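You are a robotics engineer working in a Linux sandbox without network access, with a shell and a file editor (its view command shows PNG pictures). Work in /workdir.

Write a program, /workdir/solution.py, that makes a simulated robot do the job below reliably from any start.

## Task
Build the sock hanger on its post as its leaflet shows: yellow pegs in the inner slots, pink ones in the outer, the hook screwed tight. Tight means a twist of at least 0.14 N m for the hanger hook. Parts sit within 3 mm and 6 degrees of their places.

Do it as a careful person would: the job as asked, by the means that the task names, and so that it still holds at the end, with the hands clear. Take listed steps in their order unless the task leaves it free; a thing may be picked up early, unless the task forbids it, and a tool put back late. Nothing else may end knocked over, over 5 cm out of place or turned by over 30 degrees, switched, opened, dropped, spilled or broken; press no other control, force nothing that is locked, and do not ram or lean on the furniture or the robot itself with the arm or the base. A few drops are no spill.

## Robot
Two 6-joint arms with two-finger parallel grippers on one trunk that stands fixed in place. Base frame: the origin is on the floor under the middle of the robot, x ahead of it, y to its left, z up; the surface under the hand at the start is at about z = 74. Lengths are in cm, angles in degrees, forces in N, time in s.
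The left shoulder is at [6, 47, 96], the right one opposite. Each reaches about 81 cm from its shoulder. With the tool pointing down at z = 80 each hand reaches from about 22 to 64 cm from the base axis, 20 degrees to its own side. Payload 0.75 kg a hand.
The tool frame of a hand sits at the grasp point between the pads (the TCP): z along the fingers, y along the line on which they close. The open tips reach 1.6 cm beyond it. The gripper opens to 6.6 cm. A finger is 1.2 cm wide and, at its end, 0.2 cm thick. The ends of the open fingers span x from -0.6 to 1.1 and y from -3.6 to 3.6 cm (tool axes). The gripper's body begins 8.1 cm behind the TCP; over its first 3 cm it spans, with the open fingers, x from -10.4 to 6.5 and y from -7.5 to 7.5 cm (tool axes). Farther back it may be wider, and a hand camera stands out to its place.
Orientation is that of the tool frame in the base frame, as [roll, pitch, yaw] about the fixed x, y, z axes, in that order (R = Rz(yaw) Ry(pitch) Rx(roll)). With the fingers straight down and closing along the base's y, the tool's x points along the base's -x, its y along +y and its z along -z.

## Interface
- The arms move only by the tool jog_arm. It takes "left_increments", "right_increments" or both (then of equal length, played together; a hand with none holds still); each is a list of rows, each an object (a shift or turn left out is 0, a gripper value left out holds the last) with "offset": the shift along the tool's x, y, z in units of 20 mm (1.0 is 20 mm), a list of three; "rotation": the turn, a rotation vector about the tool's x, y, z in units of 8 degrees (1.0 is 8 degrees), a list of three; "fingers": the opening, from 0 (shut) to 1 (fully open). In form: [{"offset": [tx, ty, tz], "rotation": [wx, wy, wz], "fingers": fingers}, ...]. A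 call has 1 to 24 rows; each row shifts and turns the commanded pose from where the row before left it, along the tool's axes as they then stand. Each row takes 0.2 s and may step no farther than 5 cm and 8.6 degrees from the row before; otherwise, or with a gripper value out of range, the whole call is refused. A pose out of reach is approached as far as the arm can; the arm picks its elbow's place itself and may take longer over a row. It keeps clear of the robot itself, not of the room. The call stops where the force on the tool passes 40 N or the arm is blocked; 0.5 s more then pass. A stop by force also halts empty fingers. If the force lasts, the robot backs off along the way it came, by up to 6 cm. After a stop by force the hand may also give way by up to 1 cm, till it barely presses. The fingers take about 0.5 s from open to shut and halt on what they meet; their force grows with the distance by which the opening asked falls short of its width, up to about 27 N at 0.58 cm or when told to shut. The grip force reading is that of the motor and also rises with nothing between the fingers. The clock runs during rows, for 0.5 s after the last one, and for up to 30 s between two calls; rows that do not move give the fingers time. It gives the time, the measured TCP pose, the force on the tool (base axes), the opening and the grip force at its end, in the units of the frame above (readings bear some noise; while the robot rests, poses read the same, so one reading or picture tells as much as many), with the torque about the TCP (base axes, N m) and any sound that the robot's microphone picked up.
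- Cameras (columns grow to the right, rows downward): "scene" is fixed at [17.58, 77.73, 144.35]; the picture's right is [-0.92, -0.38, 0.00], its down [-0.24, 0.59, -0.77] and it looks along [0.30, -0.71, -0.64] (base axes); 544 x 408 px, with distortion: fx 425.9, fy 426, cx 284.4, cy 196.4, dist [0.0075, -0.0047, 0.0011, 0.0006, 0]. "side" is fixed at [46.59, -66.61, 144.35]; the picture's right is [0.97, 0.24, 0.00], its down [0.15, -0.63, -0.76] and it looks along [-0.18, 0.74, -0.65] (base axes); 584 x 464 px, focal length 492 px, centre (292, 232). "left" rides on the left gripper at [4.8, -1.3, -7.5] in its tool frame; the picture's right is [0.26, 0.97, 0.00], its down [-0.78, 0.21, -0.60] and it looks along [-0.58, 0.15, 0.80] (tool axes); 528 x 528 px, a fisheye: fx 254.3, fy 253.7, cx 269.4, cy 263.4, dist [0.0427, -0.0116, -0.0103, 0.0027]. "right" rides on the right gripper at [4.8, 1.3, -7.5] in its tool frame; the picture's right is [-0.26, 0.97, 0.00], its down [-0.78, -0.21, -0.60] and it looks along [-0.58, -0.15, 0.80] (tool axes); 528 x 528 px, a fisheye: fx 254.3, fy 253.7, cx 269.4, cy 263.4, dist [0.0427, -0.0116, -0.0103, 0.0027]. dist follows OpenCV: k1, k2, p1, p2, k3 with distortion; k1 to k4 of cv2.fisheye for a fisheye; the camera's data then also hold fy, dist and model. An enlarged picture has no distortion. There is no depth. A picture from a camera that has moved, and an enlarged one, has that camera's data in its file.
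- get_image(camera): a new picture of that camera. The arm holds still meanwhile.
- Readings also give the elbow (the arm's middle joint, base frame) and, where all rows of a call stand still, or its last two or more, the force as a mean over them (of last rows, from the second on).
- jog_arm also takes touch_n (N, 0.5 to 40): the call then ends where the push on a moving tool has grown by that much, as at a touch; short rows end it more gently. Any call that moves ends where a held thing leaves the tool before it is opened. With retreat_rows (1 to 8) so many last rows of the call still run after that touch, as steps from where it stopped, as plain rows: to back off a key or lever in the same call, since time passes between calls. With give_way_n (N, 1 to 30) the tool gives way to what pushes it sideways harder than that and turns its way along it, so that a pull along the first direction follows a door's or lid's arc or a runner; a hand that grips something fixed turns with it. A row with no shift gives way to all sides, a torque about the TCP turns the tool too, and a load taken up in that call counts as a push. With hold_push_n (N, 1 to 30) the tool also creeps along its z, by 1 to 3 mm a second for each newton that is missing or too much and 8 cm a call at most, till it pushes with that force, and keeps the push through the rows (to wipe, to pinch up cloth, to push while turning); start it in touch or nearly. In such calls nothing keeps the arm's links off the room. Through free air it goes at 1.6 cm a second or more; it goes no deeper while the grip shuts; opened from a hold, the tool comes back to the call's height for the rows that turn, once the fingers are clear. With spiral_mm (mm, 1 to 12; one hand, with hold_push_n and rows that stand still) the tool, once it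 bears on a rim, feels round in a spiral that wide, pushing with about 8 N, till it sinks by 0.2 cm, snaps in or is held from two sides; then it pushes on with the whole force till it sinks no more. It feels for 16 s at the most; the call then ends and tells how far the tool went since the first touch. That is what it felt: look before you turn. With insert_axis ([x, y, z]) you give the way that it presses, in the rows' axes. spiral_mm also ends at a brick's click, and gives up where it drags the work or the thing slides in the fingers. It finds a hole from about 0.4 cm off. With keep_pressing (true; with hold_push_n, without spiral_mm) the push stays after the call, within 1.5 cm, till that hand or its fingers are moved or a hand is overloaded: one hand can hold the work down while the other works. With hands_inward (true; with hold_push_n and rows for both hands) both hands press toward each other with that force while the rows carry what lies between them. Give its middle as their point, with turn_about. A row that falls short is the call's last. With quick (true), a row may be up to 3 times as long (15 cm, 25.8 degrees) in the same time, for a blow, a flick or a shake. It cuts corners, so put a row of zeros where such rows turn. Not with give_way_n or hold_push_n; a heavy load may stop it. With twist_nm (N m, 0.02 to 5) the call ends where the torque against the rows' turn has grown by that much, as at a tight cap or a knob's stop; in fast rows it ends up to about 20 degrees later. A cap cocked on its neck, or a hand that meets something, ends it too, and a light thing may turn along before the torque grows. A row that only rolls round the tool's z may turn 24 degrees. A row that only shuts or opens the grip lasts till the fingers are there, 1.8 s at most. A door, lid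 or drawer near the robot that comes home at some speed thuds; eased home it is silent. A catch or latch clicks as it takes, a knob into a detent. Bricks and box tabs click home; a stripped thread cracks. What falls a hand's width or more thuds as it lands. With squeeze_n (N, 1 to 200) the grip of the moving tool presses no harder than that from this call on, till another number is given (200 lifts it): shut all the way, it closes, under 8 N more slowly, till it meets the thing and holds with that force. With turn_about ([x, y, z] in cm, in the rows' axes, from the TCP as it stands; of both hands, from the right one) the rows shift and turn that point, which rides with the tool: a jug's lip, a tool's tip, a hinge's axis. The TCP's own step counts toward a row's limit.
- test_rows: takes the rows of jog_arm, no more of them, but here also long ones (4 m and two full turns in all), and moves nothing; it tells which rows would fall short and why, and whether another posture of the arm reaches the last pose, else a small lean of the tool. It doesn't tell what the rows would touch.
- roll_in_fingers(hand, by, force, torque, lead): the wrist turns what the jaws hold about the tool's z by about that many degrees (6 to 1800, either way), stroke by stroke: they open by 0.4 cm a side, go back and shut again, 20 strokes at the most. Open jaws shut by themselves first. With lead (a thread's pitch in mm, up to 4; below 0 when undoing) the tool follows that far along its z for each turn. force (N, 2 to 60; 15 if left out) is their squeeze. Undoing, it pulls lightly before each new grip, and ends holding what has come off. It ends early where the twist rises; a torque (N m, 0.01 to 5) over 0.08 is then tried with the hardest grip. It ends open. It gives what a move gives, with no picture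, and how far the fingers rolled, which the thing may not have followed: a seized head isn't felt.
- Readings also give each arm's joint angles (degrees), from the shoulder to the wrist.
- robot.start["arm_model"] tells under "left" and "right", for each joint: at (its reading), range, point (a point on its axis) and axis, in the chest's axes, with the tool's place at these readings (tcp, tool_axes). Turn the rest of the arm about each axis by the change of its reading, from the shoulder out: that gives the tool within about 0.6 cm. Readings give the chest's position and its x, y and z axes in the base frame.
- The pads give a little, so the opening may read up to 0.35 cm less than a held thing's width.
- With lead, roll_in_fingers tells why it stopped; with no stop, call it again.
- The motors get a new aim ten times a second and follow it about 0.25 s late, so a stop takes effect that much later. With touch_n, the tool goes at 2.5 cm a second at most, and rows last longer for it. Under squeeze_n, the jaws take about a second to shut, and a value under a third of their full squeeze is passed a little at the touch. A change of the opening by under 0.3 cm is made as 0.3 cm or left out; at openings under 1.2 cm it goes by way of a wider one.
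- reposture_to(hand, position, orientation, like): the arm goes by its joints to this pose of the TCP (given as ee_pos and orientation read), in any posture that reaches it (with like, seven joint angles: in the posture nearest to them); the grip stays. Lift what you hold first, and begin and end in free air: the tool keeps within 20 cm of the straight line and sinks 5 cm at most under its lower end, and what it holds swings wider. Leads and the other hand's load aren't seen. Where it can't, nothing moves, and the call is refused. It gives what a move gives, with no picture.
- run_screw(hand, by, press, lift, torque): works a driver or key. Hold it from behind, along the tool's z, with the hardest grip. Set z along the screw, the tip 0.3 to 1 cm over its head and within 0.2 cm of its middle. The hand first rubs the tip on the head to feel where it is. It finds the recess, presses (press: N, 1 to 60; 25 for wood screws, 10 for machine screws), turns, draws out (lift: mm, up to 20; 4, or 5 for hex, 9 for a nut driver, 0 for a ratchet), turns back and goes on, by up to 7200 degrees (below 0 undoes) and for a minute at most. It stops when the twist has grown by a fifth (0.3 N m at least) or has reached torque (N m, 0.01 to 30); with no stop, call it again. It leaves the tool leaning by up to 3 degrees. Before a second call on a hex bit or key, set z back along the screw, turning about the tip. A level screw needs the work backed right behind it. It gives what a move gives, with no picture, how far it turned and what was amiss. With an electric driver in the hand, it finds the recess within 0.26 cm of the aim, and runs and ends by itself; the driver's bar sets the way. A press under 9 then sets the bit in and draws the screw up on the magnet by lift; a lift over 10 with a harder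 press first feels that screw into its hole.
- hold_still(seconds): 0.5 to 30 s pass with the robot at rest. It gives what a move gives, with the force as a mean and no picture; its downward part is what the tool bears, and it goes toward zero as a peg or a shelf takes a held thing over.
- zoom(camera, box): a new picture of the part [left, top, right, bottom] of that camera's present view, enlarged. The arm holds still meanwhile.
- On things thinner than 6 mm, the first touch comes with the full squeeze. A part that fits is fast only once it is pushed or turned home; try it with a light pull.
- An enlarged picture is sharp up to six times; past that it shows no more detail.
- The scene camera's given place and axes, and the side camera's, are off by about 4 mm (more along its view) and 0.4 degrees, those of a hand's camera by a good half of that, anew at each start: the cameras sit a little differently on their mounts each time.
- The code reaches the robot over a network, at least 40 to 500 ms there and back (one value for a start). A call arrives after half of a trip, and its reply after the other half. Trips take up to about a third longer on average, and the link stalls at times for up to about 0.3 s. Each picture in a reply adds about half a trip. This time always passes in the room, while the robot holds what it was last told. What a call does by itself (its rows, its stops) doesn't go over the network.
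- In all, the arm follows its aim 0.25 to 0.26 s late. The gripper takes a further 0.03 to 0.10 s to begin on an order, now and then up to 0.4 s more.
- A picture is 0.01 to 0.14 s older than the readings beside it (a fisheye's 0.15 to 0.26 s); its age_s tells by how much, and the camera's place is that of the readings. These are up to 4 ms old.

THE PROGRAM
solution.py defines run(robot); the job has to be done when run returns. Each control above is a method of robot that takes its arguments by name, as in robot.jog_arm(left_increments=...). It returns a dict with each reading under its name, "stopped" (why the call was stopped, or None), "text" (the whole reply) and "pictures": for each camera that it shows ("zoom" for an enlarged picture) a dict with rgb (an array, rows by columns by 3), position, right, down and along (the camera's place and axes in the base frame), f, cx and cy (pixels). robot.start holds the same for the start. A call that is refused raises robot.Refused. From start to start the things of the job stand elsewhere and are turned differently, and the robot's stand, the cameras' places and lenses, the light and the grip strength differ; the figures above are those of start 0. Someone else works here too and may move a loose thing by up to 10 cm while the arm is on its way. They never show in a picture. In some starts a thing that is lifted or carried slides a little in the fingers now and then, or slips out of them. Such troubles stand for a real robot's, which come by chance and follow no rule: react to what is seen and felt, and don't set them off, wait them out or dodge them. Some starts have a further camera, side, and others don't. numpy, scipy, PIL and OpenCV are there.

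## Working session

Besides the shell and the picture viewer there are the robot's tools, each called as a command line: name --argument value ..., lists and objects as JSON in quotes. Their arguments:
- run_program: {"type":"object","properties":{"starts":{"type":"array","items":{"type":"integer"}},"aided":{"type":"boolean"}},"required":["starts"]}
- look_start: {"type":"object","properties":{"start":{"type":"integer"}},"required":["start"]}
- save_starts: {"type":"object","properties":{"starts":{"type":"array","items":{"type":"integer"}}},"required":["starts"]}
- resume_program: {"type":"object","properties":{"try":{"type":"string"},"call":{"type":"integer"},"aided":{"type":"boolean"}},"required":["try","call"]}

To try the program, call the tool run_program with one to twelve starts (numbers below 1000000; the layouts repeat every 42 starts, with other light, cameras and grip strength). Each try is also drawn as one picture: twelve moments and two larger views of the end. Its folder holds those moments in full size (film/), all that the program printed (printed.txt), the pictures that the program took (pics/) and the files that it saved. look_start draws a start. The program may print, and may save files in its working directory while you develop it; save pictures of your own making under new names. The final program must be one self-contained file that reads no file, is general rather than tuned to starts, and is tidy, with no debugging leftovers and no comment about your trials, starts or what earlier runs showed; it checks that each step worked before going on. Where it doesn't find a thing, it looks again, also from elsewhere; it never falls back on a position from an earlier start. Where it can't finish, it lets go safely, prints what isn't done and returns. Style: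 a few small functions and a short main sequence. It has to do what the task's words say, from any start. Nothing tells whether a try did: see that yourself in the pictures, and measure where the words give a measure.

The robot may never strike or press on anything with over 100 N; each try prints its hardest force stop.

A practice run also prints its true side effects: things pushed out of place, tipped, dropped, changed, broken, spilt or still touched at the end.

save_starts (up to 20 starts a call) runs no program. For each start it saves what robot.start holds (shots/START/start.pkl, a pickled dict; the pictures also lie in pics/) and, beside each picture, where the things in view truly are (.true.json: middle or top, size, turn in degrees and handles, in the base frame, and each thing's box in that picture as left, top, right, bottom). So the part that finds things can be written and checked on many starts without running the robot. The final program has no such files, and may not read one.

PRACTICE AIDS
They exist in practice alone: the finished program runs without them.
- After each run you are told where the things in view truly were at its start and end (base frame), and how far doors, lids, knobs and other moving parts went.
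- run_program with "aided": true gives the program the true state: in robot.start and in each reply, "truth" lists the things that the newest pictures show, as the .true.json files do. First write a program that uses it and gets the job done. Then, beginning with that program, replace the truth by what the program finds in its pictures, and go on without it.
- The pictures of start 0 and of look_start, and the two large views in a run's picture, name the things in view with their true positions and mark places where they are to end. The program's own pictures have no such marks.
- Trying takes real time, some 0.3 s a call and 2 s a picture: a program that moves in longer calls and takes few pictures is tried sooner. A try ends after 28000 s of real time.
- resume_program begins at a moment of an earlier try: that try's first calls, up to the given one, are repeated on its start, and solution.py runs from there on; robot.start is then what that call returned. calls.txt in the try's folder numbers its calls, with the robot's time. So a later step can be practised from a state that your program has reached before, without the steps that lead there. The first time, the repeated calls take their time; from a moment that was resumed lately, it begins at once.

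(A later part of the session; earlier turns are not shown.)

```bash
cd /workdir && cat src/10_geometry.py src/20_parts.py src/30_vision.py
```

```text
import functools
import itertools

import cv2
import numpy as np
from scipy.optimize import least_squares
from scipy.spatial import ConvexHull
from scipy.spatial.transform import Rotation

# ---------------------------------------------------------------- geometry (cm, degrees, 4 x 4 poses)

X, Y, Z = np.eye(3)
inv = np.linalg.inv
norm = np.linalg.norm


def unit(v):
    return v / np.maximum(norm(v, axis=-1, keepdims=True), 1e-9)


def soft(value, low, high):
    return np.clip((value - low) / (high - low), 0, 1)


def shift(v):
    pose = np.tile(np.eye(4), np.shape(v)[:-1] + (1, 1))
    pose[..., :3, 3] = v
    return pose


def turn(rotvec):
    pose = shift(0 * rotvec)
    matrices = Rotation.from_rotvec(np.reshape(rotvec, (-1, 3)), degrees=True).as_matrix()
    pose[..., :3, :3] = matrices.reshape(pose.shape[:-2] + (3, 3))
    return pose


def frame(origin, y, z):
    """The pose at origin with this z axis and, as nearly as can be, this y axis."""
    z = unit(np.asarray(z, float))
    x = unit(np.cross(y, z))
    pose = shift(origin)
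    pose[:3, :3] = np.column_stack([x, np.cross(z, x), z])
    return pose


def apply(pose, points):
    return points @ pose[:3, :3].T + pose[:3, 3]


def rotvec(pose):
    return Rotation.from_matrix(pose[:3, :3]).as_rotvec(degrees=True)


def angle(a, b):
    return np.degrees(np.arccos(np.clip(unit(a) @ unit(b), -1, 1)))


def gap(a, b):
    """Distance and angle between two poses."""
    return norm(a[:3, 3] - b[:3, 3]), norm(rotvec(inv(a) @ b))


def blend(a, b, share):
    pose = a @ turn(share * rotvec(inv(a) @ b))
    pose[:3, 3] = a[:3, 3] + share * (b[:3, 3] - a[:3, 3])
    return pose


def box(xs, ys, zs):
    return np.array(list(itertools.product(xs, ys, zs)), float)


def ring(radius, z, count=36):
    a = np.arange(count) * 2 * np.pi / count
    return np.column_stack([radius * np.cos(a), radius * np.sin(a), np.full(count, z)])


def cylinder(radius, low, high, count=24):
    return np.vstack([ring(radius, low, count), ring(radius, high, count)])


def rect(xs, ys, z):
    return box(xs, ys, [z])[[0, 1, 3, 2]]


def loop(points, radius=0.0):
    return [(a, b, radius) for a, b in zip(points, np.roll(points, -1, 0))]


def prism(low, high, radius=0.0):
    return loop(low, radius) + loop(high, radius) + [(a, b, radius) for a, b in zip(low, high)]


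class Solids:
    """Convex bodies, each given by its corners. rim holds points along their edges, about grain apart."""

    def __init__(self, bodies, grain=0.5):
        self.corners = [np.asarray(b, float) for b in bodies]
        hulls = [ConvexHull(b) for b in self.corners]
        planes = [np.unique(hull.equations.round(5), axis=0) for hull in hulls]
        self.first = np.cumsum([0] + [len(p) for p in planes[:-1]])
        self.planes = np.vstack(planes).astype(np.float32)
        self.extent = np.vstack(self.corners)
        self.low, self.high = self.extent.min(0), self.extent.max(0)
        self.middle = (self.low + self.high) / 2
        self.size = norm(self.extent - self.middle, axis=1).max()
        lines = [np.linspace(a, b, 2 + int(norm(b - a) / grain))
                 for hull in hulls for face in hull.simplices for a, b, _ in loop(hull.points[face])]
        points = np.vstack([self.extent] + lines)
        self.rim = points[np.unique((points / grain).round(), axis=0, return_index=True)[1]]

    def heights(self, points):
        return points.astype(np.float32) @ self.planes[:, :3].T + self.planes[:, 3]

    def distance(self, points):
        """How far each point lies outside (negative: inside)."""
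        return np.maximum.reduceat(self.heights(points), self.first, axis=-1).min(-1)

    def nearest(self, points, most):
        """The least distance of these points, or most if that is less."""
        points = points[((points > self.low - most) & (points < self.high + most)).all(1)]
        return min(most, self.distance(points).min()) if len(points) else most

    def cut(self, points, eye, grow=0.0):
        """Whether a body lies on the line from each point to the eye."""
        near, far = self.heights(points) - grow, self.heights(eye) - grow
        with np.errstate(divide='ignore', invalid='ignore'):
            t = near / (near - far)
        enter = np.where(near > 0, np.where(far > 0, 2, t), 0)
        leave = np.where((near <= 0) & (far > 0), t, 1)
        return (np.maximum.reduceat(enter, self.first, axis=1)
                < np.minimum.reduceat(leave, self.first, axis=1)).any(1)


class Shape(Solids):
    """A part: its bodies, its colour, and points on its edges (round ones have a radius)."""

    def __init__(self, colour, bodies, edges, spacing=0.14):
        super().__init__(bodies)
        self.colour = colour
        samples = []
        for a, b, radius in edges:
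            count = max(1, round(norm(b - a) / spacing))
            for share in (np.arange(count) + 0.5) / count:
                for r in {radius, -radius}:
                    samples.append([*(a + share * (b - a)), *unit(b - a), r])
        samples = np.array(samples)
        self.points, self.tangents, self.radii = samples[:, :3], samples[:, 3:6], samples[:, 6:]

    def outline(self, eye):
        """The edge points that an eye (in the part's frame) sees, with their tangents."""
        points = self.points + self.radii * unit(np.cross(self.tangents, eye - self.points))
        seen = ~self.cut(points, eye, -0.012)
        return points[seen], self.tangents[seen]


def clearance(bodies, obstacles, most):
    """The least distance between two lists of (solids, pose), or most if that is less."""
    for other, place in obstacles:
        back = inv(place)
        for solids, pose in bodies:
            pose = back @ pose
            middle = apply(pose, solids.middle)
            if norm(middle - np.clip(middle, other.low, other.high)) < solids.size + most:
                most = solids.nearest(apply(inv(pose), other.rim), other.nearest(apply(pose, solids.rim), most))
                if most <= 0:
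                    return most
    return most
# ---------------------------------------------------------------- the parts, the board and the gripper

SLOTS = {'yellow': 7.8, 'pink': 13.2}  # the slots' distances from the hub's axis
ARM_TOP = 1.0
TIP = np.array([0.33, 0, 1.6])  # between the fingers' ends, in the tool frame
WIDE_OPEN = 6.6


def hub_shape():
    """Origin: the middle of the top face. The sockets lie on the x and y axes."""
    edges = loop(ring(3.6, 0, 72)) + loop(ring(3.6, -2.2, 72)) + [(-2.2 * Z, 0 * Z, 3.6), (Z, 2.7 * Z, 0.4)]
    for k in range(4):
        edges += loop(apply(turn(90 * k * Z), rect((1.27, 2.93), (-0.53, 0.53), 0)))
    return Shape('teal', [cylinder(3.6, -2.2, 0), cylinder(0.4, 0, 2.9, 12)], edges)


def arm_shape():
    """In the hub's frame, as it sits in the socket on the x axis."""
    (a0, a1), (b0, b1) = [(r - 0.83, r + 0.83) for r in SLOTS.values()]
    length, width, slot, height = (1.3, 15.0), (-1.1, 1.1), (-0.57, 0.57), (0, ARM_TOP)
    tenon = ((1.3, 2.9), (-0.5, 0.5), (-2.0, 0))
    bodies = [box(length, ys, height) for ys in ((-1.1, -0.57), (0.57, 1.1))] + [box(*tenon[:2], (-2.0, ARM_TOP))]
    bodies += [box(xs, width, height) for xs in ((1.3, a0), (a1, b0), (b1, 15.0))]
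    edges = []
    for xs, ys, zs in ((length, width, height), tenon, ((a0, a1), slot, height), ((b0, b1), slot, height)):
        edges += prism(rect(xs, ys, zs[0]), rect(xs, ys, zs[1]))
    return Shape('white', bodies, edges)


def peg_shape(colour):
    """Origin: under the middle of the head."""
    core, bevel = ((-0.95, 0.95), (-0.53, 0.53), (0.15, 1.05)), 0.15
    outward = unit(np.array([v for v in itertools.product((-1.0, 0, 1), repeat=3) if any(v)]))
    head = (box(*core)[:, None] + bevel * outward).reshape(-1, 3)
    neck, knee, tip = [rect((-x, x), (-0.5, 0.5), z) for x, z in ((0.75, 0), (0.75, -4.8), (0.33, -5.8))]
    edges = prism(*[rect(*core[:2], z) for z in core[2]], bevel) + loop(neck) + loop(tip)
    edges += [(a, b, 0) for a, b in zip([*neck, *knee], [*knee, *tip])]
    return Shape(colour, [head, np.vstack([neck, knee, tip])], edges, 0.1)


def hook_shape():
    """Origin: under the middle of the disc. The wire lies in the x-z plane."""
    sweep = np.radians(np.linspace(235, -20, 9))
    wire = np.vstack([3.25 * Z, 4.8 * Z, 7.62 * Z + 2.2 * np.column_stack([np.cos(sweep), 0 * sweep, np.sin(sweep)])])
    foot, shoulder, neck = [ring(radius, z, 12) for radius, z in ((1.4, 0.6), (1.4, 2.55), (0.5, 3.25))]
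    bodies = [cylinder(2.8, 0, 0.6), np.vstack([foot, shoulder, neck])]
    edges = loop(ring(2.8, 0, 48)) + loop(ring(2.8, 0.6, 48)) + loop(foot)
    edges += [(0 * Z, 0.6 * Z, 2.8), (0.6 * Z, 2.55 * Z, 1.38)]
    for a, b in zip(wire, wire[1:]):
        bodies.append(apply(frame(a, Y, b - a), cylinder(0.38, 0, norm(b - a), 8)))
        edges.append((a, b, 0.38))
    return Shape('teal', bodies, edges)


HUB, ARM, HOOK = hub_shape(), arm_shape(), hook_shape()
PEGS = {colour: peg_shape(colour) for colour in SLOTS}

# The board's frame: its origin is the hub's, x points away from the robot and y along the board.
BOARD_TOP, TABLE_TOP, RACK_TOP = -9.1, -10.0, -2.7
BOARD_X, BOARD_Y, RACK_X = (-16.3, 17.3), (-41, 41), (-0.5, 7.5)
GROUND = Solids([box((-60, 60), (-80, 80), (TABLE_TOP - 9, TABLE_TOP)),
                 box(BOARD_X, BOARD_Y, (TABLE_TOP - 9, BOARD_TOP))], 200)
POST = Solids([apply(turn(45 * Z), box((-2.3, 2.3), (-2.3, 2.3), (BOARD_TOP, -2.2)))], 0.8)
RACKS = Solids([box((x - 1.25, x + 1.25), (-39, -18), (RACK_TOP - 1, RACK_TOP)) for x in RACK_X]
               + [box((x - 1.25, x + 1.25), ys, (BOARD_TOP, RACK_TOP)) for x in RACK_X
                  for ys in ((-39.3, -38.3), (-18.7, -17.7))], 0.8)
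RESTS = Solids([box((x - 1.6, x + 1.6), (y - 0.4, y + 0.4), (BOARD_TOP, BOARD_TOP + 2.4))
                for x in (-11, -4, 3, 10) for y in (26, 33)], 0.8)
LEAFLET = Solids([np.vstack([box((17.8, 42), (-27, 28), [TABLE_TOP]), box((37, 42), (-27, 28), [17])])], 3)
STAND = Solids([box((-40, 18), (-65, 65), (0, 84))], 200)  # what the robot stands on, in the base frame


def blade(opening, side):
    """A finger's end and its section 4.7 cm farther back."""
    sections = (((-0.17, 0.84), (0, 0.146), 1.6), ((-2.02, 1.71), (0.55, 2.45), -3.1))
    return [(rect(*section) + opening / 2 * Y) * [1, side, 1] for section in sections]


@functools.cache
def fingers(opening):
    bodies, edges = [], []
    for side in (-1, 1):
        tip, middle = blade(opening, side)
        ys = side * (opening / 2 + np.array([0.7, 2.85]))
        knuckle = np.vstack([middle, box((-2.8, 2.9), ys, (-4.1, -5.3)), box((-2.1, 2.1), ys, [-7.7])])
        bodies += [np.vstack([tip, middle]), knuckle]
        edges += loop(tip) + [(a, a + 0.7 * (b - a), 0) for a, b in zip(tip, middle)]
    return Shape('grey', bodies, edges, 0.1)


RAIL = Solids([box((-2.2, 2.2), (-7.6, 7.6), (-10.3, -7.7))], 1.0)
HOUSING = Solids([box((2, 6.7), (-2.4, 2.4), (-10.3, -7.0)), box((-4.2, 2.5), (-2.5, 2.5), (-14, -8.3)),
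                  box((-10.5, -4), (-2.8, 2.8), (-14.6, -10)), cylinder(4.2, -24, -14, 8)], 1.0)
LIMBS = Solids([box((-3, 9), (-5, 5), (0, 33))], 3), Solids([cylinder(3.8, -3, 30, 8)], 3)


def gripper(pose, opening):
    return [(fingers(round(opening, 1)), pose), (RAIL, pose), (HOUSING, pose)]
# ---------------------------------------------------------------- pictures and fitting parts to them


class View:
    """One picture with its camera. pose is the camera's place in the base frame, as read."""

    def __init__(self, picture):
        self.pose = shift(picture['position'])
        self.pose[:3, :3] = Rotation.from_matrix(
            np.column_stack([picture[k] for k in ('right', 'down', 'along')])).as_matrix()
        self.focal = np.array([picture['f'], picture.get('fy', picture['f'])])
        self.centre = np.array([picture['cx'], picture['cy']]) - 0.5
        self.fisheye = picture['dist'] if picture.get('model') == 'fisheye' else None
        self.rgb = picture['rgb']
        self.image = cv2.GaussianBlur(self.rgb.astype(np.float32), (0, 0), 0.8) + 12
        self.masks = {}
        self.screens = []

    def bend(self, theta):
        return theta * np.polyval([*self.fisheye[::-1], 1], theta ** 2)

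    def project(self, points):
        """Pixels of points given in the camera's frame."""
        flat = points[..., :2]
        if self.fisheye is None:
            return flat / np.maximum(points[..., 2:], 0.1) * self.focal + self.centre
        theta = np.arctan2(norm(flat, axis=-1, keepdims=True), points[..., 2:])
        return unit(flat) * self.bend(np.minimum(theta, 1.4)) * self.focal + self.centre

    def rays(self, pixels):
        flat = (pixels - self.centre) / self.focal
        if self.fisheye is None:
            return unit(np.concatenate([flat, np.ones_like(flat[..., :1])], -1))
        table = np.linspace(0, 1.4, 200)
        theta = np.interp(norm(flat, axis=-1, keepdims=True), self.bend(table), table)
        return np.concatenate([unit(flat) * np.sin(theta), np.cos(theta)], -1)

    def inside(self, pixels, margin=2):
        return ((pixels > margin) & (pixels < np.array(self.rgb.shape[1::-1]) - 1 - margin)).all(-1)

    def sees(self, points):
        return (self.inside(self.project(points)) & (points[:, 2] > 0)).any()

    def hidden(self):
        """The pixels that fingers and known parts cover."""
        covered = np.zeros(self.rgb.shape[:2], np.uint8)
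        for solids, place, _ in self.screens:
            if isinstance(solids, Shape):
                covered |= silhouette(self, solids, place)
        return covered

    def mask(self, colour):
        """How well each pixel matches a part's colour, from 0 to 1."""
        if colour not in self.masks:
            r, g, b = np.moveaxis(np.log(self.image), 2, 0)
            self.masks[colour] = {
                'teal': lambda: soft(np.minimum(g, b + 0.05) - r, 0.2, 0.42),
                'yellow': lambda: soft(g - b, 0.62, 0.95) * soft(r - g, 0.65, 0.45),
                'pink': lambda: soft(r - g, 0.22, 0.36) * soft(b - g, -0.12, 0.02),
                'white': lambda: soft(r - b, 0.42, 0.24) * soft(g - r, 0.12, 0.04) * soft(r - g, 0.3, 0.2)
                * soft(g, 4.1, 4.5),
                'grey': lambda: soft(r - b, 0.42, 0.24) * soft(g - r, 0.12, 0.04),
            }[colour]().astype(np.float32)
        return self.masks[colour]


def sample(image, pixels):
    return cv2.remap(image, pixels.astype(np.float32), None, cv2.INTER_LINEAR, borderMode=cv2.BORDER_REPLICATE)


def nudge(pose, pivot, step):
    """Shift a pose by step[:3] and turn it by step[3:] about a point, all in its own frame."""
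    return pose @ shift(pivot + step[:3]) @ turn(step[3:]) @ shift(-pivot)


class EdgeScan:
    """Edge strength across a part's outline, for a part at a pose in the camera's frame."""

    def __init__(self, view, shape, pose, span, most=420):
        eye = inv(pose)[:3, 3]
        points, tangents = shape.outline(eye)
        total = len(points)
        keep = view.inside(view.project(apply(pose, points))) & (norm(np.cross(tangents, unit(eye - points)), axis=1) > 0.2)
        for solids, place, grow in view.screens:
            keep &= ~solids.cut(apply(inv(place) @ pose, points), inv(place)[:3, 3], grow)
        self.share = keep.sum() / max(total, 1)
        keep = np.flatnonzero(keep)[::max(1, int(np.ceil(keep.sum() / most)))]
        self.view, self.points, tangents = view, points[keep], tangents[keep]
        if len(keep) < 12:
            self.share = 0
            return
        self.pixels = view.project(apply(pose, self.points))
        along = unit(view.project(apply(pose, self.points + 0.01 * tangents)) - self.pixels)
        self.across = along[:, ::-1] * [-1, 1]
        self.steps = np.arange(-span - 1, span + 2)
        line = self.pixels[:, None] + self.steps[:, None] * self.across[:, None]
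        tone = sum(sample(view.image, line + k * along[:, None]) for k in (-1.5, 0, 1.5)) / 3
        slope = norm(np.gradient(tone, axis=1), axis=2)
        strength = slope ** 2 / (slope ** 2 + (0.03 * tone.mean(2)) ** 2)
        strength *= (slope / (cv2.dilate(slope, np.ones((1, 5))) + 1e-6)) ** 4
        self.solid = []
        for side in (-1, 1):
            beyond = apply(inv(pose), 200 * view.rays(self.pixels + 2 * side * self.across))
            solid = shape.cut(beyond, eye)
            match = sample(view.mask(shape.colour), line + 2.5 * side * self.across[:, None])
            strength *= np.where(solid[:, None], 0.35 + 0.65 * match, 1 - 0.6 * match)
            self.solid.append(solid)
        self.strength = strength * view.inside(line, 1)

    def offsets(self, pose):
        return ((self.view.project(apply(pose, self.points)) - self.pixels) * self.across).sum(1)

    def pull(self, pose, width):
        """For each point: how far off the likeliest edge lies, and how sure that is."""
        apart = self.steps - self.offsets(pose)[:, None]
        weight = self.strength * np.exp(-0.5 * (apart / width) ** 2)
        total = weight.sum(1)
        return (weight * apart).sum(1) / (total + 1e-9), total / (total + 0.25)


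class Fit:
    """A part's pose in the camera's frame, the share of its outline in view and how much of that matches."""

    def __init__(self, pose, share=0.0, match=0.0, info=None):
        self.pose, self.share, self.match, self.info = pose, share, match, info


def fit(view, shape, guess, slack=(0.5, 4.0), span=12, axes=np.eye(3)):
    """Draw a part's outline onto the edges within span pixels.

    slack: how far (cm, degrees) the guess may be off, along and about these axes of the part's frame."""
    pose, basis = guess, np.kron(np.eye(2), axes)
    stiffness = basis / np.concatenate([np.broadcast_to(s, 3) for s in slack]) ** 2.0 @ basis.T
    probes = [nudge(np.eye(4), shape.middle, 0.01 * e) for e in np.eye(6)]
    widths = [w for w in (24, 16, 11, 8, 5.5, 4, 2.8, 2, 1.4, 1.2) if w <= span / 2]
    for k, width in enumerate(widths):
        if k % 2 == 0:
            scan = EdgeScan(view, shape, pose, int(2.5 * width + 2))
            if not scan.share:
                return Fit(pose)
            slopes = np.column_stack([scan.offsets(pose @ probe) / 0.01 for probe in probes])
        for _ in range(4):
            miss, sure = scan.pull(pose, width)
            weighted = slopes.T * sure / (width + 1) ** 2 / 2
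            away = inv(pose) @ guess
            back = np.concatenate([apply(away, shape.middle) - shape.middle, rotvec(away)])
            info = weighted @ slopes
            pose = nudge(pose, shape.middle, 1.3 * np.linalg.solve(info + stiffness, weighted @ miss + stiffness @ back))
    miss, sure = scan.pull(pose, 1.0)
    return Fit(pose, scan.share, float(np.mean(sure * (abs(miss) < 0.7))), info)


def match_outlines(view, shape, poses, reach):
    """Slide the silhouette of each pose (all about one point) by up to reach over the part's colour.

    Gives the best score and its pose."""
    middle = apply(poses[0], shape.middle)
    facing = frame(0 * Z, Y, middle)
    cell = shape.size / 32
    focal, half, slide = norm(middle) / cell, 42, int(reach / cell) + 1
    axis = np.arange(-half - slide, half + slide + 1) / focal
    rays = apply(facing, np.dstack([*np.meshgrid(axis, axis), np.ones((len(axis),) * 2)]))
    pixels = view.project(rays)
    known = view.inside(pixels, 0) & (rays[..., 2] > 0.1)
    known &= sample(view.hidden(), pixels) == 0
    patch = np.where(known, 2 * sample(view.mask(shape.colour), pixels) - 1, -0.1).astype(np.float32)
    away = norm(np.dstack(np.mgrid[-slide:slide + 1, -slide:slide + 1]), axis=2) / slide
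    found = []
    for pose in poses:
        stencil = np.zeros((2 * half + 1,) * 2, np.uint8)
        local = inv(facing) @ pose
        for body in shape.corners:
            p = apply(local, body)
            corners = ((p[:, :2] / np.maximum(p[:, 2:], 0.1) * focal + half) * 8).astype(np.int32)
            cv2.fillConvexPoly(stencil, cv2.convexHull(corners), 1, shift=3)
        halo = cv2.dilate(stencil, np.ones((5, 5), np.uint8)) - stencil
        scores = cv2.matchTemplate(patch, (stencil - 0.5 * halo).astype(np.float32), cv2.TM_CCORR)
        scores -= 0.5 * halo.sum() + 0.05 * stencil.sum() * away ** 2
        row, col = np.unravel_index(scores.argmax(), scores.shape)
        moved = unit(apply(facing, np.array([col - slide, row - slide, focal]))) * norm(middle)
        found.append((scores[row, col] * cell ** 2, shift(moved - middle) @ pose))
    return max(found, key=lambda f: f[0])


def silhouette(view, solids, pose):
    """The pixels that bodies at this pose in the camera's frame cover."""
    covered = np.zeros(view.rgb.shape[:2], np.uint8)
    for body in solids.corners:
        points = apply(pose, body)
        points = (points[:, None] + np.linspace(0, 1, 9)[:, None, None, None] * (points - points[:, None])).reshape(-1, 3)
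        points = points[points[:, 2] > 0.5]
        if len(points):
            cv2.fillConvexPoly(covered, cv2.convexHull(np.clip(view.project(points), -3e4, 3e4).astype(np.int32)), 1)
    return covered
```

```bash
cd /workdir && cat src/40_kinematics.py src/50_hand.py src/60_scene.py
```

```text
# ---------------------------------------------------------------- the arms' kinematics

UPPER_ARM, FOREARM, HAND = np.array([6.0, 0, 30]), 30.0, 20.0
AXES = np.array([Z, Y, Y, Z, Y, Z])
LOW = np.array([-175.0, -104, 2, -175, -105, -175])
HIGH = np.array([175.0, 70, 178, 175, 126, 175])


def links(shoulder, joints):
    """The frames of the six joints and of the TCP, for one set of joint angles or for many."""
    joints = np.asarray(joints, float)
    pose = np.broadcast_to(shift(shoulder), joints.shape[:-1] + (4, 4))
    frames = []
    for k, link in enumerate((0 * Z, 0 * Z, UPPER_ARM, 0 * Z, FOREARM * Z, 0 * Z)):
        pose = pose @ shift(link) @ turn(joints[..., k, None] * AXES[k])
        frames.append(pose)
    return frames + [pose @ shift(HAND * Z)]


def solve(shoulder, poses):
    """Joint angles (elbow up, wrist bent down) for one TCP pose or for many; a stretched arm where it's too far."""
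    wrist = poses[..., :3, 3] - HAND * poses[..., :3, 2] - shoulder
    upper, kink = norm(UPPER_ARM), np.arctan2(UPPER_ARM[0], UPPER_ARM[2])
    bend = np.arccos(np.clip(((wrist ** 2).sum(-1) - upper ** 2 - FOREARM ** 2) / (2 * upper * FOREARM), -1, 1))
    waist = np.arctan2(wrist[..., 1], wrist[..., 0])
    lean = (np.arctan2(norm(wrist[..., :2], axis=-1), wrist[..., 2])
            - np.arctan2(FOREARM * np.sin(bend), upper + FOREARM * np.cos(bend)))
    forearm = turn(np.degrees(waist)[..., None] * Z) @ turn(np.degrees(lean + bend)[..., None] * Y)
    r = np.swapaxes(forearm[..., :3, :3], -1, -2) @ poses[..., :3, :3]
    return np.degrees(np.stack([waist, lean - kink, bend + kink, np.arctan2(r[..., 1, 2], r[..., 0, 2]),
                                np.arccos(np.clip(r[..., 2, 2], -1, 1)), np.arctan2(r[..., 2, 1], -r[..., 2, 0])], -1))


def strain(joints):
    """0 for an easy posture; it grows toward limits, a stretched elbow or a straight wrist, and is endless there."""
    spare = np.minimum(joints - np.maximum(LOW + 5, [-90, -90, 30, -180, 13, -180]), HIGH - 5 - joints)
    return np.where(spare.min(-1) > 0, (soft(spare, np.array([10, 8, 22, 25, 15, 25]), 0) ** 2).sum(-1), np.inf)
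# ---------------------------------------------------------------- a hand with its camera

SAG = np.array([0, -0.3, -0.15, 0, -0.05, 0])  # how far a joint's aim lies from where it rests, on average
FRICTION = np.array([0.12, 0.75, 0.4, 0.2, 0.25, 0.2])  # and how much farther ahead while it moves


class Trouble(Exception):
    """A step didn't work out."""


class Part:
    def __init__(self, shape, pose):
        self.shape, self.pose = shape, pose


def read_pose(reply, name):
    pose = shift(reply[name + '_ee_pos'])
    pose[:3, :3] = Rotation.from_euler('xyz', reply[name + '_orientation'], degrees=True).as_matrix()
    return pose


def row_between(a, b):
    step = inv(a) @ b
    return {'offset': (step[:3, 3] / 2).tolist(), 'rotation': (rotvec(step) / 8).tolist()}


class Hand:
    """joints and pose are the readings put right by offsets; target is where the joints were last sent.

    held is the part in the fingers and grip its pose in the tool frame."""

    def __init__(self, robot, name):
        self.robot, self.name = robot, name
        self.shoulder = np.add(robot.start['chest position'], robot.start['arm_model'][name]['point'][1])
        self.home = np.array([-20.0 * np.sign(self.shoulder[1]), -18, 100, 0, 95, 0])
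        self.lens = View(robot.start['pictures'][name])
        self.mount = self.given_mount = inv(read_pose(robot.start, name)) @ self.lens.pose
        self.offsets, self.bias = np.zeros(6), np.zeros(6)
        self.held = self.grip = None
        self.update(robot.start)
        self.restart()

    def update(self, reply):
        self.reply, self.opening = reply, reply[self.name + '_grip_width']
        self.reading = solve(self.shoulder, read_pose(reply, self.name))
        self.joints = self.reading + self.offsets
        self.pose = self.pose_at(self.joints)
        if self.held:
            self.held.pose = self.pose @ self.grip

    def restart(self):
        """Go on from where the arm stands, as the robot does after a stop."""
        self.aim, self.target, self.way = self.reading, self.joints, np.zeros(6)

    def pose_at(self, joints):
        return links(self.shoulder, joints)[-1]

    def joints_for(self, poses):
        return solve(self.shoulder, poses)

    def jog(self, rows, **options):
        """Play rows; gives why the robot stopped, if it did."""
        for first in range(0, len(rows), 24):
            self.update(self.robot.jog_arm(**{self.name + '_increments': rows[first:first + 24]}, **options))
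            if self.reply['stopped']:
                self.restart()
                return self.reply['stopped']

    def follow(self, path, pace=3.5, still=2, **options):
        """Go through these joint angles, pace cm a row at most, aiming ahead of sag and friction."""
        poses = [self.pose_at(self.aim)]
        for joints in path:
            self.way = np.clip(self.way + (joints - self.target) / 0.2, -1, 1)
            aim = joints - self.offsets + SAG + FRICTION * self.way + self.bias
            for count in itertools.count(1):
                steps = self.pose_at(np.linspace(self.aim, aim, count + 1))
                if all(far <= pace and turned < 8.3 for far, turned in map(gap, steps, steps[1:])):
                    break
            poses += list(steps[1:])
            self.aim, self.target = aim, joints
        stopped = self.jog(list(map(row_between, poses, poses[1:])) + [{}] * still, **options)
        if stopped and not options:
            raise Trouble(f'the {self.name} hand was stopped: {stopped}')
        return stopped

    def line_to(self, pose, step=1.0, **options):
        start = self.pose_at(self.target)
        far, turned = gap(start, pose)
        count = 1 + int(max(far / step, turned / 7))
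        path = self.joints_for(np.array([blend(start, pose, (k + 1) / count) for k in range(count)]))
        if not ((path > LOW) & (path < HIGH)).all() or abs(np.diff([self.target, *path], axis=0)).max() > 40:
            raise Trouble(f"the {self.name} hand can't go straight there")
        return self.follow(path, **options)

    def settle(self, within, tries=3):
        """In free air: correct the aim till the tool is this near to its target."""
        for _ in range(tries):
            if gap(self.pose, self.pose_at(self.target))[0] < within:
                break
            self.bias = np.clip(self.bias + 0.8 * (self.target - self.joints), -2, 2)
            self.follow([self.target])

    def set_fingers(self, opening, **options):
        self.jog([{'fingers': min(opening / WIDE_OPEN, 1.0)}], **options)

    def bodies(self, joints=None, opening=None):
        """The gripper and the arm's links, as (solids, pose)."""
        frames = links(self.shoulder, self.joints if joints is None else joints)
        return gripper(frames[-1], self.opening if opening is None else opening) + list(zip(LIMBS, frames[1:4:2]))

    def look(self, points=None):
        """A picture, enlarged around these points of the base frame if any are given."""
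        if points is None:
            view = View(self.robot.get_image(camera=self.name)['pictures'][self.name])
        else:
            local = apply(inv(self.pose @ self.mount), points)
            flat = np.clip(local[:, :2] / np.maximum(local[:, 2:], 0.1), -1.25, 1.25)
            window = (flat.min(0) + flat.max(0)) / 2 + np.clip(np.ptp(flat, axis=0).max() / 2, 0.2, 0.75) * box(
                (-1, 1), (-1, 1), [0])[:, :2]
            pixels = self.lens.project(np.column_stack([window, np.ones(4)]))
            half = abs(pixels - pixels.mean(0)).mean()
            middle = np.clip(pixels.mean(0), half, np.array(self.lens.rgb.shape[1::-1]) - half)
            corners = [int(v) for v in (*(middle - half), *(middle + half))]
            view = View(self.robot.zoom(camera=self.name, box=corners)['pictures']['zoom'])
        view.reading = self.joints_for(view.pose @ inv(self.given_mount))
        view.pose = self.pose_at(view.reading + self.offsets) @ self.mount
        return view
# ---------------------------------------------------------------- what stands where, and ways around it


class Scene:
    def __init__(self, robot):
        self.hands = [Hand(robot, name) for name in ('left', 'right')]
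        self.hub = Part(HUB, shift([45, 0, 84.0]) @ turn(-45 * Z))  # only to steer by till the hub is found
        self.parts = []
        self.random = np.random.default_rng(0)

    @property
    def board(self):
        return self.hub.pose @ turn(45 * Z)

    def other(self, hand):
        return self.hands[hand is self.hands[0]]

    def things(self, but=()):
        """All that isn't the robot's or in its hands, as (solids, pose)."""
        but = [*but, *(hand.held for hand in self.hands)]
        return ([(solids, self.board) for solids in (GROUND, POST, RACKS, RESTS, LEAFLET)] + [(STAND, np.eye(4))]
                + [(part.shape, part.pose) for part in [self.hub] + self.parts if part not in but])

    def obstacles(self, hand):
        other = self.other(hand)
        return self.things() + other.bodies() + ([(other.held.shape, other.held.pose)] if other.held else [])

    def room(self, hand, joints, most, obstacles=None):
        """The clearance of a hand, with what it holds, in this posture."""
        load = [(hand.held.shape, hand.pose_at(joints) @ hand.grip)] if hand.held else []
        return clearance(load + hand.bodies(joints), obstacles or self.obstacles(hand), most)

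    def is_free(self, hand, path, margin):
        """Whether a path keeps the margin; toward ends that lie nearer to something, less will do."""
        obstacles = self.obstacles(hand)
        steps = np.vstack([np.linspace(a, b, 2 + int((abs(b - a) @ [1, 1, 0.8, 0.4, 0.4, 0.2]) / 1.5))
                           for a, b in zip(path, path[1:])])
        ends = [self.room(hand, joints, margin, obstacles) for joints in (path[0], path[-1])]
        run = 0.25 * np.arange(len(steps))
        needs = np.minimum(margin, np.minimum(ends[0] + run, ends[1] + run[::-1]) - 0.4)
        return all(self.room(hand, steps[k], margin, obstacles) >= needs[k]
                   for k in self.random.permutation(len(steps)) if needs[k] > 0)

    def route(self, hand, goal):
        start, up = hand.target, np.array([0, -1.0, 0, 0, 0, 0])
        detours = [[]] + [[start + a * up, goal + a * up] for a in (5, 10, 16, 24)] + [[hand.home]]
        for _ in range(25):
            via = (start + goal) / 2 + 15 * up + self.random.normal(0, [10, 10, 12, 25, 20, 30])
            detours.append([start + 6 * up, np.clip(via, [-90, -60, 35, -165, 20, -165], HIGH - 10), goal + 6 * up])
        for margin in (2.0, 1.0):
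            for detour in detours:
                if self.is_free(hand, [start, *detour, goal], margin):
                    return [*detour, goal]

    def travel(self, hand, goal):
        path = self.route(hand, goal)
        if path is None:
            self.park(self.other(hand))
            path = self.route(hand, goal)
        if path is None:
            raise Trouble(f'the {hand.name} hand finds no free way')
        hand.bias *= 0.5
        hand.follow(path, pace=2.5 if hand.held else 4.0)

    def park(self, hand):
        path = abs(hand.target - hand.home).max() > 3 and self.route(hand, hand.home)
        if path:
            hand.follow(path, still=0)
```

```bash
cd /workdir && cat src/70_finding.py src/75_survey.py src/80_planning.py src/85_skills.py
```

```text
# ---------------------------------------------------------------- finding and measuring things

SIGHT = unit(np.array([-0.3, 0, 1]))  # where a hand camera sees past its fingers, in tool axes
GOOD, SURE = 0.5, 0.64  # the least match of a fit that is believed, where the part was expected and where it wasn't


def ball(point, radius):
    return point + radius * np.vstack([np.eye(3), -np.eye(3)])


def viewpoints(scene, hand, point, distance):
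    """Free postures in which a hand's camera sees a point from above, the best first."""
    outward = point - hand.shoulder
    heading = np.degrees(np.arctan2(outward[1], outward[0]))
    yaw, tilt, roll = box(range(-60, 61, 20), range(-10, 61, 10), range(-90, 91, 30)).T[..., None]
    poses = shift(point) @ turn((heading + yaw) * Z) @ turn((180 - tilt) * Y) @ turn(roll * Z)
    poses = poses @ shift(-hand.mount[:3, 3] - distance * SIGHT)
    joints = hand.joints_for(poses)
    costs = strain(joints) + 6 * (1 + (poses[:, :3, :3] @ SIGHT)[:, 2]) + (abs(yaw + roll) + abs(yaw))[:, 0] / 200
    things = scene.things()
    return (joints[k] for k in np.argsort(costs) if costs[k] < 4 and scene.room(hand, joints[k], 3, things) >= 3)


def screen(scene, hand, view, but):
    """Tell a view what may hide the part that is looked for."""
    other = scene.other(hand)
    bodies = [(fingers(round(hand.opening, 1)), view.pose @ inv(hand.mount)), (RAIL, view.pose @ inv(hand.mount))]
    bodies += gripper(other.pose, other.opening)[:2]
    bodies += [(part.shape, part.pose) for part in [scene.hub] + scene.parts if part is not but]
    bodies += [(POST, scene.board), (RACKS, shift(-0.7 * Z) @ scene.board)]
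    view.screens = [(solids, inv(view.pose) @ pose, 0.06 if solids is bodies[0][0] else 0.0) for solids, pose in bodies
                    if view.sees(apply(inv(view.pose) @ pose, solids.rim))]


def blobs(view, colour, height, area):
    """Where a colour shows on the level at this height, within area (x range, y range); the largest patches first."""
    x, y = np.meshgrid(*[np.arange(*span, 0.25) for span in area])
    points = apply(inv(view.pose), np.dstack([x, y, np.full_like(x, height)]))
    pixels = view.project(points)
    shown = sample(view.mask(colour) * (1 - view.hidden()), pixels) * view.inside(pixels) * (points[..., 2] > 1)
    _, _, stats, middles = cv2.connectedComponentsWithStats((cv2.blur(shown, (3, 3)) > 0.5).astype(np.uint8))
    found = sorted(zip(stats[1:, 4] / 16, middles[1:]), key=lambda f: -f[0])
    return [(size, np.array([x[0, 0] + middle[0] / 4, y[0, 0] + middle[1] / 4, height])) for size, middle in found]


def best(fits):
    return max(fits, key=lambda found: found.match)


def search(view, shape, groups, reach, count=10):
    """Fits, in the camera's frame, from the likeliest of each group of guesses in the base frame."""
    starts = sorted((match_outlines(view, shape, inv(view.pose) @ poses, reach) for poses in groups), key=lambda s: -s[0])
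    return [fit(view, shape, pose, (1.5, 10), 32) for _, pose in starts[:count]]


def polish(scene, view, shape, found, rounds):
    """Try again from poses that would look much the same."""
    for _ in range(rounds if found.share else 0):
        spread = inv(found.info / 100 + np.diag(np.repeat([1.5, 12], 3) ** -2.0))
        guess = nudge(found.pose, shape.middle, scene.random.multivariate_normal(np.zeros(6), spread))
        found = best([found, fit(view, shape, guess, (1.5, 10), 12)])
    return found


def see_hub(hand, view, guess, reach):
    view.screens = [(fingers(round(hand.opening, 1)), inv(hand.mount), 0.3)]
    return best(search(view, HUB, [[guess @ turn(yaw * Z)] for yaw in (0, -18, 18, -36, 36)], reach))


def find_hub(scene):
    for hand, y in itertools.product(scene.hands, (0, 15, -15)):
        scene.travel(hand, next(viewpoints(scene, hand, np.array([45, y, 84.0]), 30)))
        for size, middle in blobs(hand.look(), 'teal', 83.5, ((25, 68), (-35, 35)))[:3]:
            view = hand.look(ball(middle, 7))
            found = see_hub(hand, view, shift(middle) @ turn(-45 * Z), 3)
            pose = view.pose @ found.pose
            if found.match > GOOD and angle(pose[:3, 2], Z) < 12 and abs(pose[2, 3] - 84) < 4:
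                scene.hub.pose = level(pose)
                return
        scene.park(hand)
    raise Trouble('the hub is not to be seen')


def level(pose):
    """The hub's pose set upright, with the socket on its x axis pointing ahead and to the right."""
    return shift(pose[:3, 3]) @ turn((np.degrees(np.arctan2(pose[1, 0], pose[0, 0])) % 90 - 90) * Z)


def hub_sightings(scene, hand):
    """Look at the hub from unlike postures, and at the fingers: they show where the camera sits on the hand."""
    postures = np.array(list(itertools.islice(viewpoints(scene, hand, scene.hub.pose[:3, 3], 21), 120)))
    chosen = [postures[0]]
    while len(chosen) < 6:
        apart = norm((postures[:, None] - chosen) * [1, 1, 1, 1, 1, 0.4], axis=2).min(1)
        chosen.append(postures[apart.argmax()])
    sightings, mounts, open_fingers = [], [], fingers(round(hand.opening, 1))
    for joints in chosen[:1] + sorted(chosen[1:], key=lambda joints: joints[5]):
        scene.travel(hand, joints)
        tips = apply(hand.pose, box([-1.2, 1.8], [-4.6, 4.6], [1.6]))
        view = hand.look(np.vstack([tips, ball(scene.hub.pose[:3, 3], 6.5)]))
        mounts += [fit(view, open_fingers, inv(hand.given_mount) @ shift(off), (0.4, 0.1), 24)
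                   for off in scene.random.normal(0, 0.2, (6, 3))]
        found = see_hub(hand, view, scene.hub.pose, 4)
        if found.match > GOOD and found.share > 0.6 and gap(view.pose @ found.pose, scene.hub.pose)[1] < 20:
            sightings.append((view.reading, found.pose))
    if len(sightings) < 3 or best(mounts).match < GOOD:
        raise Trouble(f"the {hand.name} camera doesn't make out the hub or its fingers")
    hand.mount = shift(inv(best(mounts).pose)[:3, 3] - hand.given_mount[:3, 3]) @ hand.given_mount
    scene.park(hand)
    return sightings


def calibrate(scene):
    """Find the joint offsets with which both hands see the hub in one place."""
    sightings = [hub_sightings(scene, hand) for hand in scene.hands]

    def hub_at(values):
        return shift(values[12:15]) @ scene.hub.pose @ turn(values[15] * Z)

    def misses(values):
        found = [values[:12] / np.tile([0.8, 0.8, 1.0, 3, 3, 3], 2)]
        for hand, seen, offsets in zip(scene.hands, sightings, values[:12].reshape(2, 6)):
            for reading, pose in seen:
                miss = inv(hub_at(values)) @ hand.pose_at(reading + offsets) @ hand.mount @ pose
                found += [miss[:3, 3] / 0.15, rotvec(miss) / 0.6]
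        return np.concatenate(found)

    values = least_squares(misses, np.zeros(16), loss='soft_l1').x
    scene.hub.pose = hub_at(values)
    for hand, offsets in zip(scene.hands, values[:12].reshape(2, 6)):
        hand.target, hand.offsets = hand.target + offsets - hand.offsets, offsets
        hand.update(hand.reply)


def locate(scene, hand, view, part, reach):
    """Where a view shows a part that is expected within reach of its known pose; None if it doesn't."""
    screen(scene, hand, view, part)
    guess, slack, axes = inv(view.pose) @ part.pose, (0.5, 4.0), np.eye(3)
    pivot, turns = part.shape.middle, np.vstack([0 * Z, scene.random.normal(0, 5, (24, 3))])
    if part is hand.held:
        guess, slack, axes = inv(hand.mount) @ hand.grip, ((0.5, 0.15, 0.5), (1, 4, 1)), hand.grip[:3, :3].T
        pivot, turns = apply(inv(hand.grip), TIP), np.linspace(-48, 48, 25)[:, None] * axes[:, 1]
    found = best(fit(view, part.shape, guess, slack, span, axes) for span in (6, 12, 24))
    if found.match < 0.62:
        guesses = np.array([nudge(view.pose @ guess, pivot, np.r_[0, 0, 0, t]) for t in turns])
        found = best([found, *search(view, part.shape, guesses[:, None], reach, 6)])
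    return view.pose @ found.pose if found.match > GOOD and found.share > 0.2 else None


def around(part, reach):
    return np.vstack([ball(corner, reach) for corner in apply(part.pose, box(*zip(part.shape.low, part.shape.high)))])
# ---------------------------------------------------------------- looking for loose parts

NEEDED = {ARM: 4, HOOK: 1, **dict.fromkeys(PEGS.values(), 4)}
SPOTS = box((-8, 8), (-42, -27, -10, 10, 27, 42), [BOARD_TOP])  # where to look, in the board's frame


def swept(yaws, tilt, roll):
    return turn(np.array(yaws)[:, None] * Z) @ turn(tilt * Y) @ turn(roll)


def resting_poses(shape):
    """The ways a part may rest: the height of its middle over the board, and a group of turns."""
    if shape is ARM:
        return [(1.2, swept(np.arange(first, first + 180, 7.5), tilt, roll * X))
                for first in (0, 180) for tilt in (-8, 8) for roll in range(0, 360, 90)]
    if shape is HOOK:
        return [(5.1, swept(range(0, 360, 30), 0, 0 * Z))] + [
            (1.8, swept(range(0, 360, 12), 98, roll * Z)) for roll in range(0, 360, 30)]
    return ([(4.1, swept([yaw], 0, 0 * Z)) for yaw in (0, 45, 90, 135)] + [(3.5, swept(range(0, 180, 30), 180, 0 * Z))]
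            + [(0.7, swept(range(0, 360, 12), 93, roll * Z)) for roll in (0, 90)])


def along(eye, spot, height):
    """The point at this height on the line from an eye through a spot."""
    return eye + (spot - eye) * (height - eye[2]) / (spot[2] - eye[2])


def identify(scene, view, shape, spot):
    """The pose of the part that a view shows at a patch of its colour, if it is one."""
    def rests(found):
        corners = apply(inv(scene.board) @ view.pose @ found.pose, shape.extent)
        return found.share > 0.4 and -1.45 < GROUND.distance(corners).min() < 3.0

    groups = [shift(along(view.pose[:3, 3], spot, scene.board[2, 3] + BOARD_TOP + height)) @ turns @ shift(-shape.middle)
              for height, turns in resting_poses(shape)]
    fits = sorted(search(view, shape, groups, 4, 16), key=lambda found: -found.match)
    fits = list(filter(rests, [polish(scene, view, shape, found, 6) for found in fits[:5]]))
    if fits and best(fits).match > SURE:
        return view.pose @ best(fits).pose


def missing(scene):
    return [shape for shape, count in NEEDED.items() if sum(part.shape is shape for part in scene.parts) < count]


def look_around(scene, hand):
    """Note the missing parts that a hand's camera shows from where it is."""
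    view, (x, y, z) = hand.look(), scene.board[:3, 3]
    eye = view.pose[:3, 3]
    screen(scene, hand, view, None)
    for shape in missing(scene):
        patches = blobs(view, shape.colour, z + BOARD_TOP + 1.2, ((x - 19, x + 17.5), (y - 55, y + 55)))
        for size, spot in patches[:8]:
            known = any(part.shape.cut(apply(inv(part.pose), np.array([eye + 1.1 * (spot - eye)])),
                                       apply(inv(part.pose), eye), 0.4) for part in scene.parts if part.shape is shape)
            if size > 0.4 * shape.size and norm((spot - eye)[:2]) < 27 and not known and shape in missing(scene):
                close = hand.look(ball(spot, shape.size + 3.5))
                screen(scene, hand, close, None)
                pose = identify(scene, close, shape, spot)
                if pose is not None and all(norm(apply(pose, shape.middle) - apply(part.pose, shape.middle)) > 0.9
                                            for part in scene.parts if part.shape is shape):
                    scene.parts.append(Part(shape, pose))


def survey(scene, near):
    """Look over the board, first near these points, till no part is missing."""
    spots = apply(scene.board, SPOTS)
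    for spot in [*near, *spots[np.argsort(norm(spots - near[0], axis=1))]]:
        if not missing(scene):
            break
        hand = min(scene.hands, key=lambda hand: norm(hand.shoulder - spot))
        joints = next(viewpoints(scene, hand, spot, 30), None)
        if joints is not None:
            scene.travel(hand, joints)
            look_around(scene, hand)
# ---------------------------------------------------------------- choosing grasps

SPARE = 1.6  # how much wider than a part the fingers come to it
BACK = 5.0  # and from how far


class Grasp:
    """The tool's pose in a part's frame, the part's width there, and how ill it suits fitting the part."""

    def __init__(self, pose, width, awkward):
        self.pose, self.width, self.awkward = pose, width, awkward


def pinches(middle, closing, up, half, width, awkward, leans=range(-75, 76, 15)):
    """Grasps on two faces about a middle, coming down against up, with the tips staying above their far edge."""
    grasps = []
    for lean, side in itertools.product(leans, (1, -1)):
        sin, cos = np.sin(np.radians(lean)), np.cos(np.radians(lean))
        along = sin * np.cross(up, closing) - cos * up
        depth = np.clip((half - 0.2 - 0.5 * abs(sin)) / max(cos, 0.01), -0.1, 0.9)
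        pose = frame(middle + depth * along, side * closing, along) @ shift(-TIP)
        grasps.append(Grasp(pose, width, awkward + (lean / 60) ** 2))
    return grasps


def arm_grasps():
    across = [(x, Y, up, 0.5, 2.2, awkward) for x, awkward in ((2.6, 0), (3.4, 1), (5.4, np.inf), (10.5, np.inf),
                                                               (13.2, np.inf)) for up in (Z, -Z)]
    flat = [(x, Z, up, 1.1, 1.0, awkward) for x, awkward in ((5.2, 4), (10.5, np.inf)) for up in (Y, -Y)]
    return [grasp for x, *rest in across + flat for grasp in pinches(x * X + 0.5 * Z, *rest)]


def peg_grasps():
    faces = ((0.6 * Z, Y, Z, 0.6, 1.4, 0), (0.6 * Z, X, Z, 0.6, 2.2, 0), (-2.2 * Z, Y, Z, 1.0, 1.0, 2),
             (-2.2 * Z, X, Z, 1.0, 1.5, 2))
    return [grasp for face in faces for grasp in pinches(*face)]


def hook_grasps():
    flats = [apply(turn(yaw * Z), X) for yaw in range(15, 180, 30)]
    grasps = [grasp for flat in flats for grasp in pinches(1.7 * Z, flat, Z, 1.0, 2.7, 0.5)]
    return grasps + pinches(9.7 * Z, Y, Z, 1.2, 0.76, 0)


GRASPS = {ARM: arm_grasps(), HOOK: hook_grasps(), **dict.fromkeys(PEGS.values(), peg_grasps())}
DEPTH = {ARM: 2.0, HOOK: 1.9, **dict.fromkeys(PEGS.values(), 5.8)}  # how far a part goes in


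def tool_cost(scene, hand, part, tool, opening, rise):
    """How hard it is to have the tool at a part, to leave it backward and to lift it; endless where it can't be."""
    poses = np.array([tool @ shift(-0.3 * Z), tool @ shift(-1.5 * Z), tool @ shift(-BACK * Z), shift(rise * Z) @ tool])
    joints = hand.joints_for(poses)
    cost = strain(joints).max() + (np.inf if np.ptp(joints, axis=0).max() > 60 else 0)
    things = scene.things([part])
    for posture, least in zip(joints, (0.2, 0.35, 0.5, 0.5)):
        if cost < np.inf:
            room = clearance(hand.bodies(posture, opening), things, 2 * least + 0.2)
            cost += np.inf if room < least else soft(room, 2 * least + 0.2, least)
    return cost


def pick_cost(scene, hand, part, grasp):
    return tool_cost(scene, hand, part, part.pose @ grasp.pose, grasp.width + SPARE, DEPTH[part.shape] + 1.5)


def best_goal(scene, hand, part, grasp, goals):
    """The cost of the easiest of these goal poses for a part in this grasp, and its number."""
    costs = strain(hand.joints_for(goals @ grasp.pose)) + grasp.awkward
    return min([(grasp.awkward + tool_cost(scene, hand, part, goals[k] @ grasp.pose, grasp.width + 1, DEPTH[part.shape] + 2), k)
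                for k in np.argsort(costs)[:4] if costs[k] < np.inf], default=(np.inf, None))
# ---------------------------------------------------------------- taking, fitting and letting go

ENTRIES = {ARM: [(np.array([2.1 + 0.8 * x, 0.5 * y, -2.0]), np.array([x, y, 0])) for x in (-1, 1) for y in (-1, 1)],
           **dict.fromkeys(PEGS.values(), [(np.array([0, 0.5 * y, -5.8]), np.array([0, y, 0])) for y in (-1, 1)])}


def check_grip(scene, hand, view=None):
    """See how the held part sits in the fingers."""
    part = hand.held
    view = view or hand.look(around(part, 1))
    pose = locate(scene, hand, view, part, 1.5)
    if pose is not None:
        hand.grip = hand.mount @ inv(view.pose) @ pose
        part.pose = hand.pose @ hand.grip
    return pose is not None


def take(scene, hand, part, grasp):
    hand.set_fingers(grasp.width + SPARE)
    scene.travel(hand, hand.joints_for(part.pose @ grasp.pose @ shift(-BACK * Z)))
    for back, reach in ((1.5, 1.5), (0, 0.6)):
        pose = locate(scene, hand, hand.look(around(part, reach)), part, reach)
        if pose is not None:
            part.pose = pose
        hand.line_to(part.pose @ grasp.pose @ shift(-back * Z))
        hand.settle(0.2)
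    hand.set_fingers(0)
    hand.held, hand.grip = part, inv(hand.pose) @ part.pose
    hand.grip = inv(grasp.pose)
    hand.line_to(shift((DEPTH[part.shape] + 1.5) * Z) @ hand.pose_at(hand.target))
    check_grip(scene, hand)


def sight_goal(scene, hand, target, seat, last=None):
    """One picture of the held part and of what takes it; gives the part's goal as the hand sees it."""
    view = hand.look(np.vstack([around(hand.held, 0.5), around(target, 0.5)]))
    check_grip(scene, hand, view)
    pose = locate(scene, hand, view, target, 1.0)
    return pose @ seat if pose is not None else target.pose @ seat if last is None else last


class Fitting:
    """A held part on its way into a hole. Its lowest corner leads; toward points to the walls that it is drawn to."""

    def __init__(self, scene, hand, target, seat):
        self.scene, self.hand, self.target, self.seat = scene, hand, target, seat
        self.part, self.goal, self.depth = hand.held, target.pose @ seat, DEPTH[hand.held.shape]
        self.corner, self.toward = min(ENTRIES[self.part.shape], key=self.cost)

    def cost(self, entry):
        self.corner, self.toward = entry
        joints = self.hand.joints_for(self.tool(1, 0, 0.5))
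        return strain(joints) + 2 * soft(clearance(self.hand.bodies(joints), self.scene.obstacles(self.hand), 1), 1, 0)

    def tool(self, lean, aside, height):
        """The tool's pose with the corner so far past its walls and so high over the rim."""
        tilt = turn(lean * np.array([-13 * self.toward[1], 9 * self.toward[0], 0]))
        return (self.goal @ shift(self.corner + aside * self.toward + (self.depth + height) * Z) @ tilt
                @ shift(-self.corner) @ inv(self.hand.grip))

    def look(self):
        """Gives how far the corner is past its walls, and its height over the rim."""
        self.goal = sight_goal(self.scene, self.hand, self.target, self.seat, self.goal)
        off = apply(inv(self.goal) @ self.part.pose, self.corner) - self.corner
        return off * self.toward, off[2] - self.depth

    def enter(self):
        """Dip the corner into the hole, draw it to the walls and set the part upright. Gives whether it is in."""
        self.hand.line_to(self.tool(1, -0.25, 0.6), 0.7)
        self.hand.settle(0.15, 1)
        self.look()
        dip, aside = self.tool(1, -0.25, -0.4), np.full(3, 0.4)
        self.hand.line_to(dip, 0.3, still=0)
        for _ in range(3):
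            self.hand.line_to(self.tool(1, aside, -0.45), 0.2)
            past, height = self.look()
            if past.max() > 0.2 and height > -0.15:
                return False
            if past.min() > -0.1:
                break
            aside = np.where(past < -0.1, aside + 0.25, 0.25)
        self.hand.line_to(self.tool(0, 0.2, -1.3), 0.12)
        return self.look()[1] < -0.5

    def push(self):
        for beyond in (0.6, 1.2, 1.8):
            self.hand.line_to(self.tool(0, 0, -self.depth - beyond), 0.4)
            if self.look()[1] < 0.2 - self.depth:
                return True


def insert(scene, hand, target, seat):
    fitting = Fitting(scene, hand, target, seat)
    above = fitting.tool(1, 0, 3)
    scene.travel(hand, hand.joints_for(shift(-3 * above[:3, 0] * [1, 1, 0]) @ above))
    fitting.look()
    if not (any(fitting.enter() for _ in range(4)) and fitting.push()):
        raise Trouble("a part doesn't go in")


def release(scene, hand, width):
    hand.set_fingers(width + 1)
    hand.held = None
    hand.line_to(hand.pose @ shift(-BACK * Z))
```

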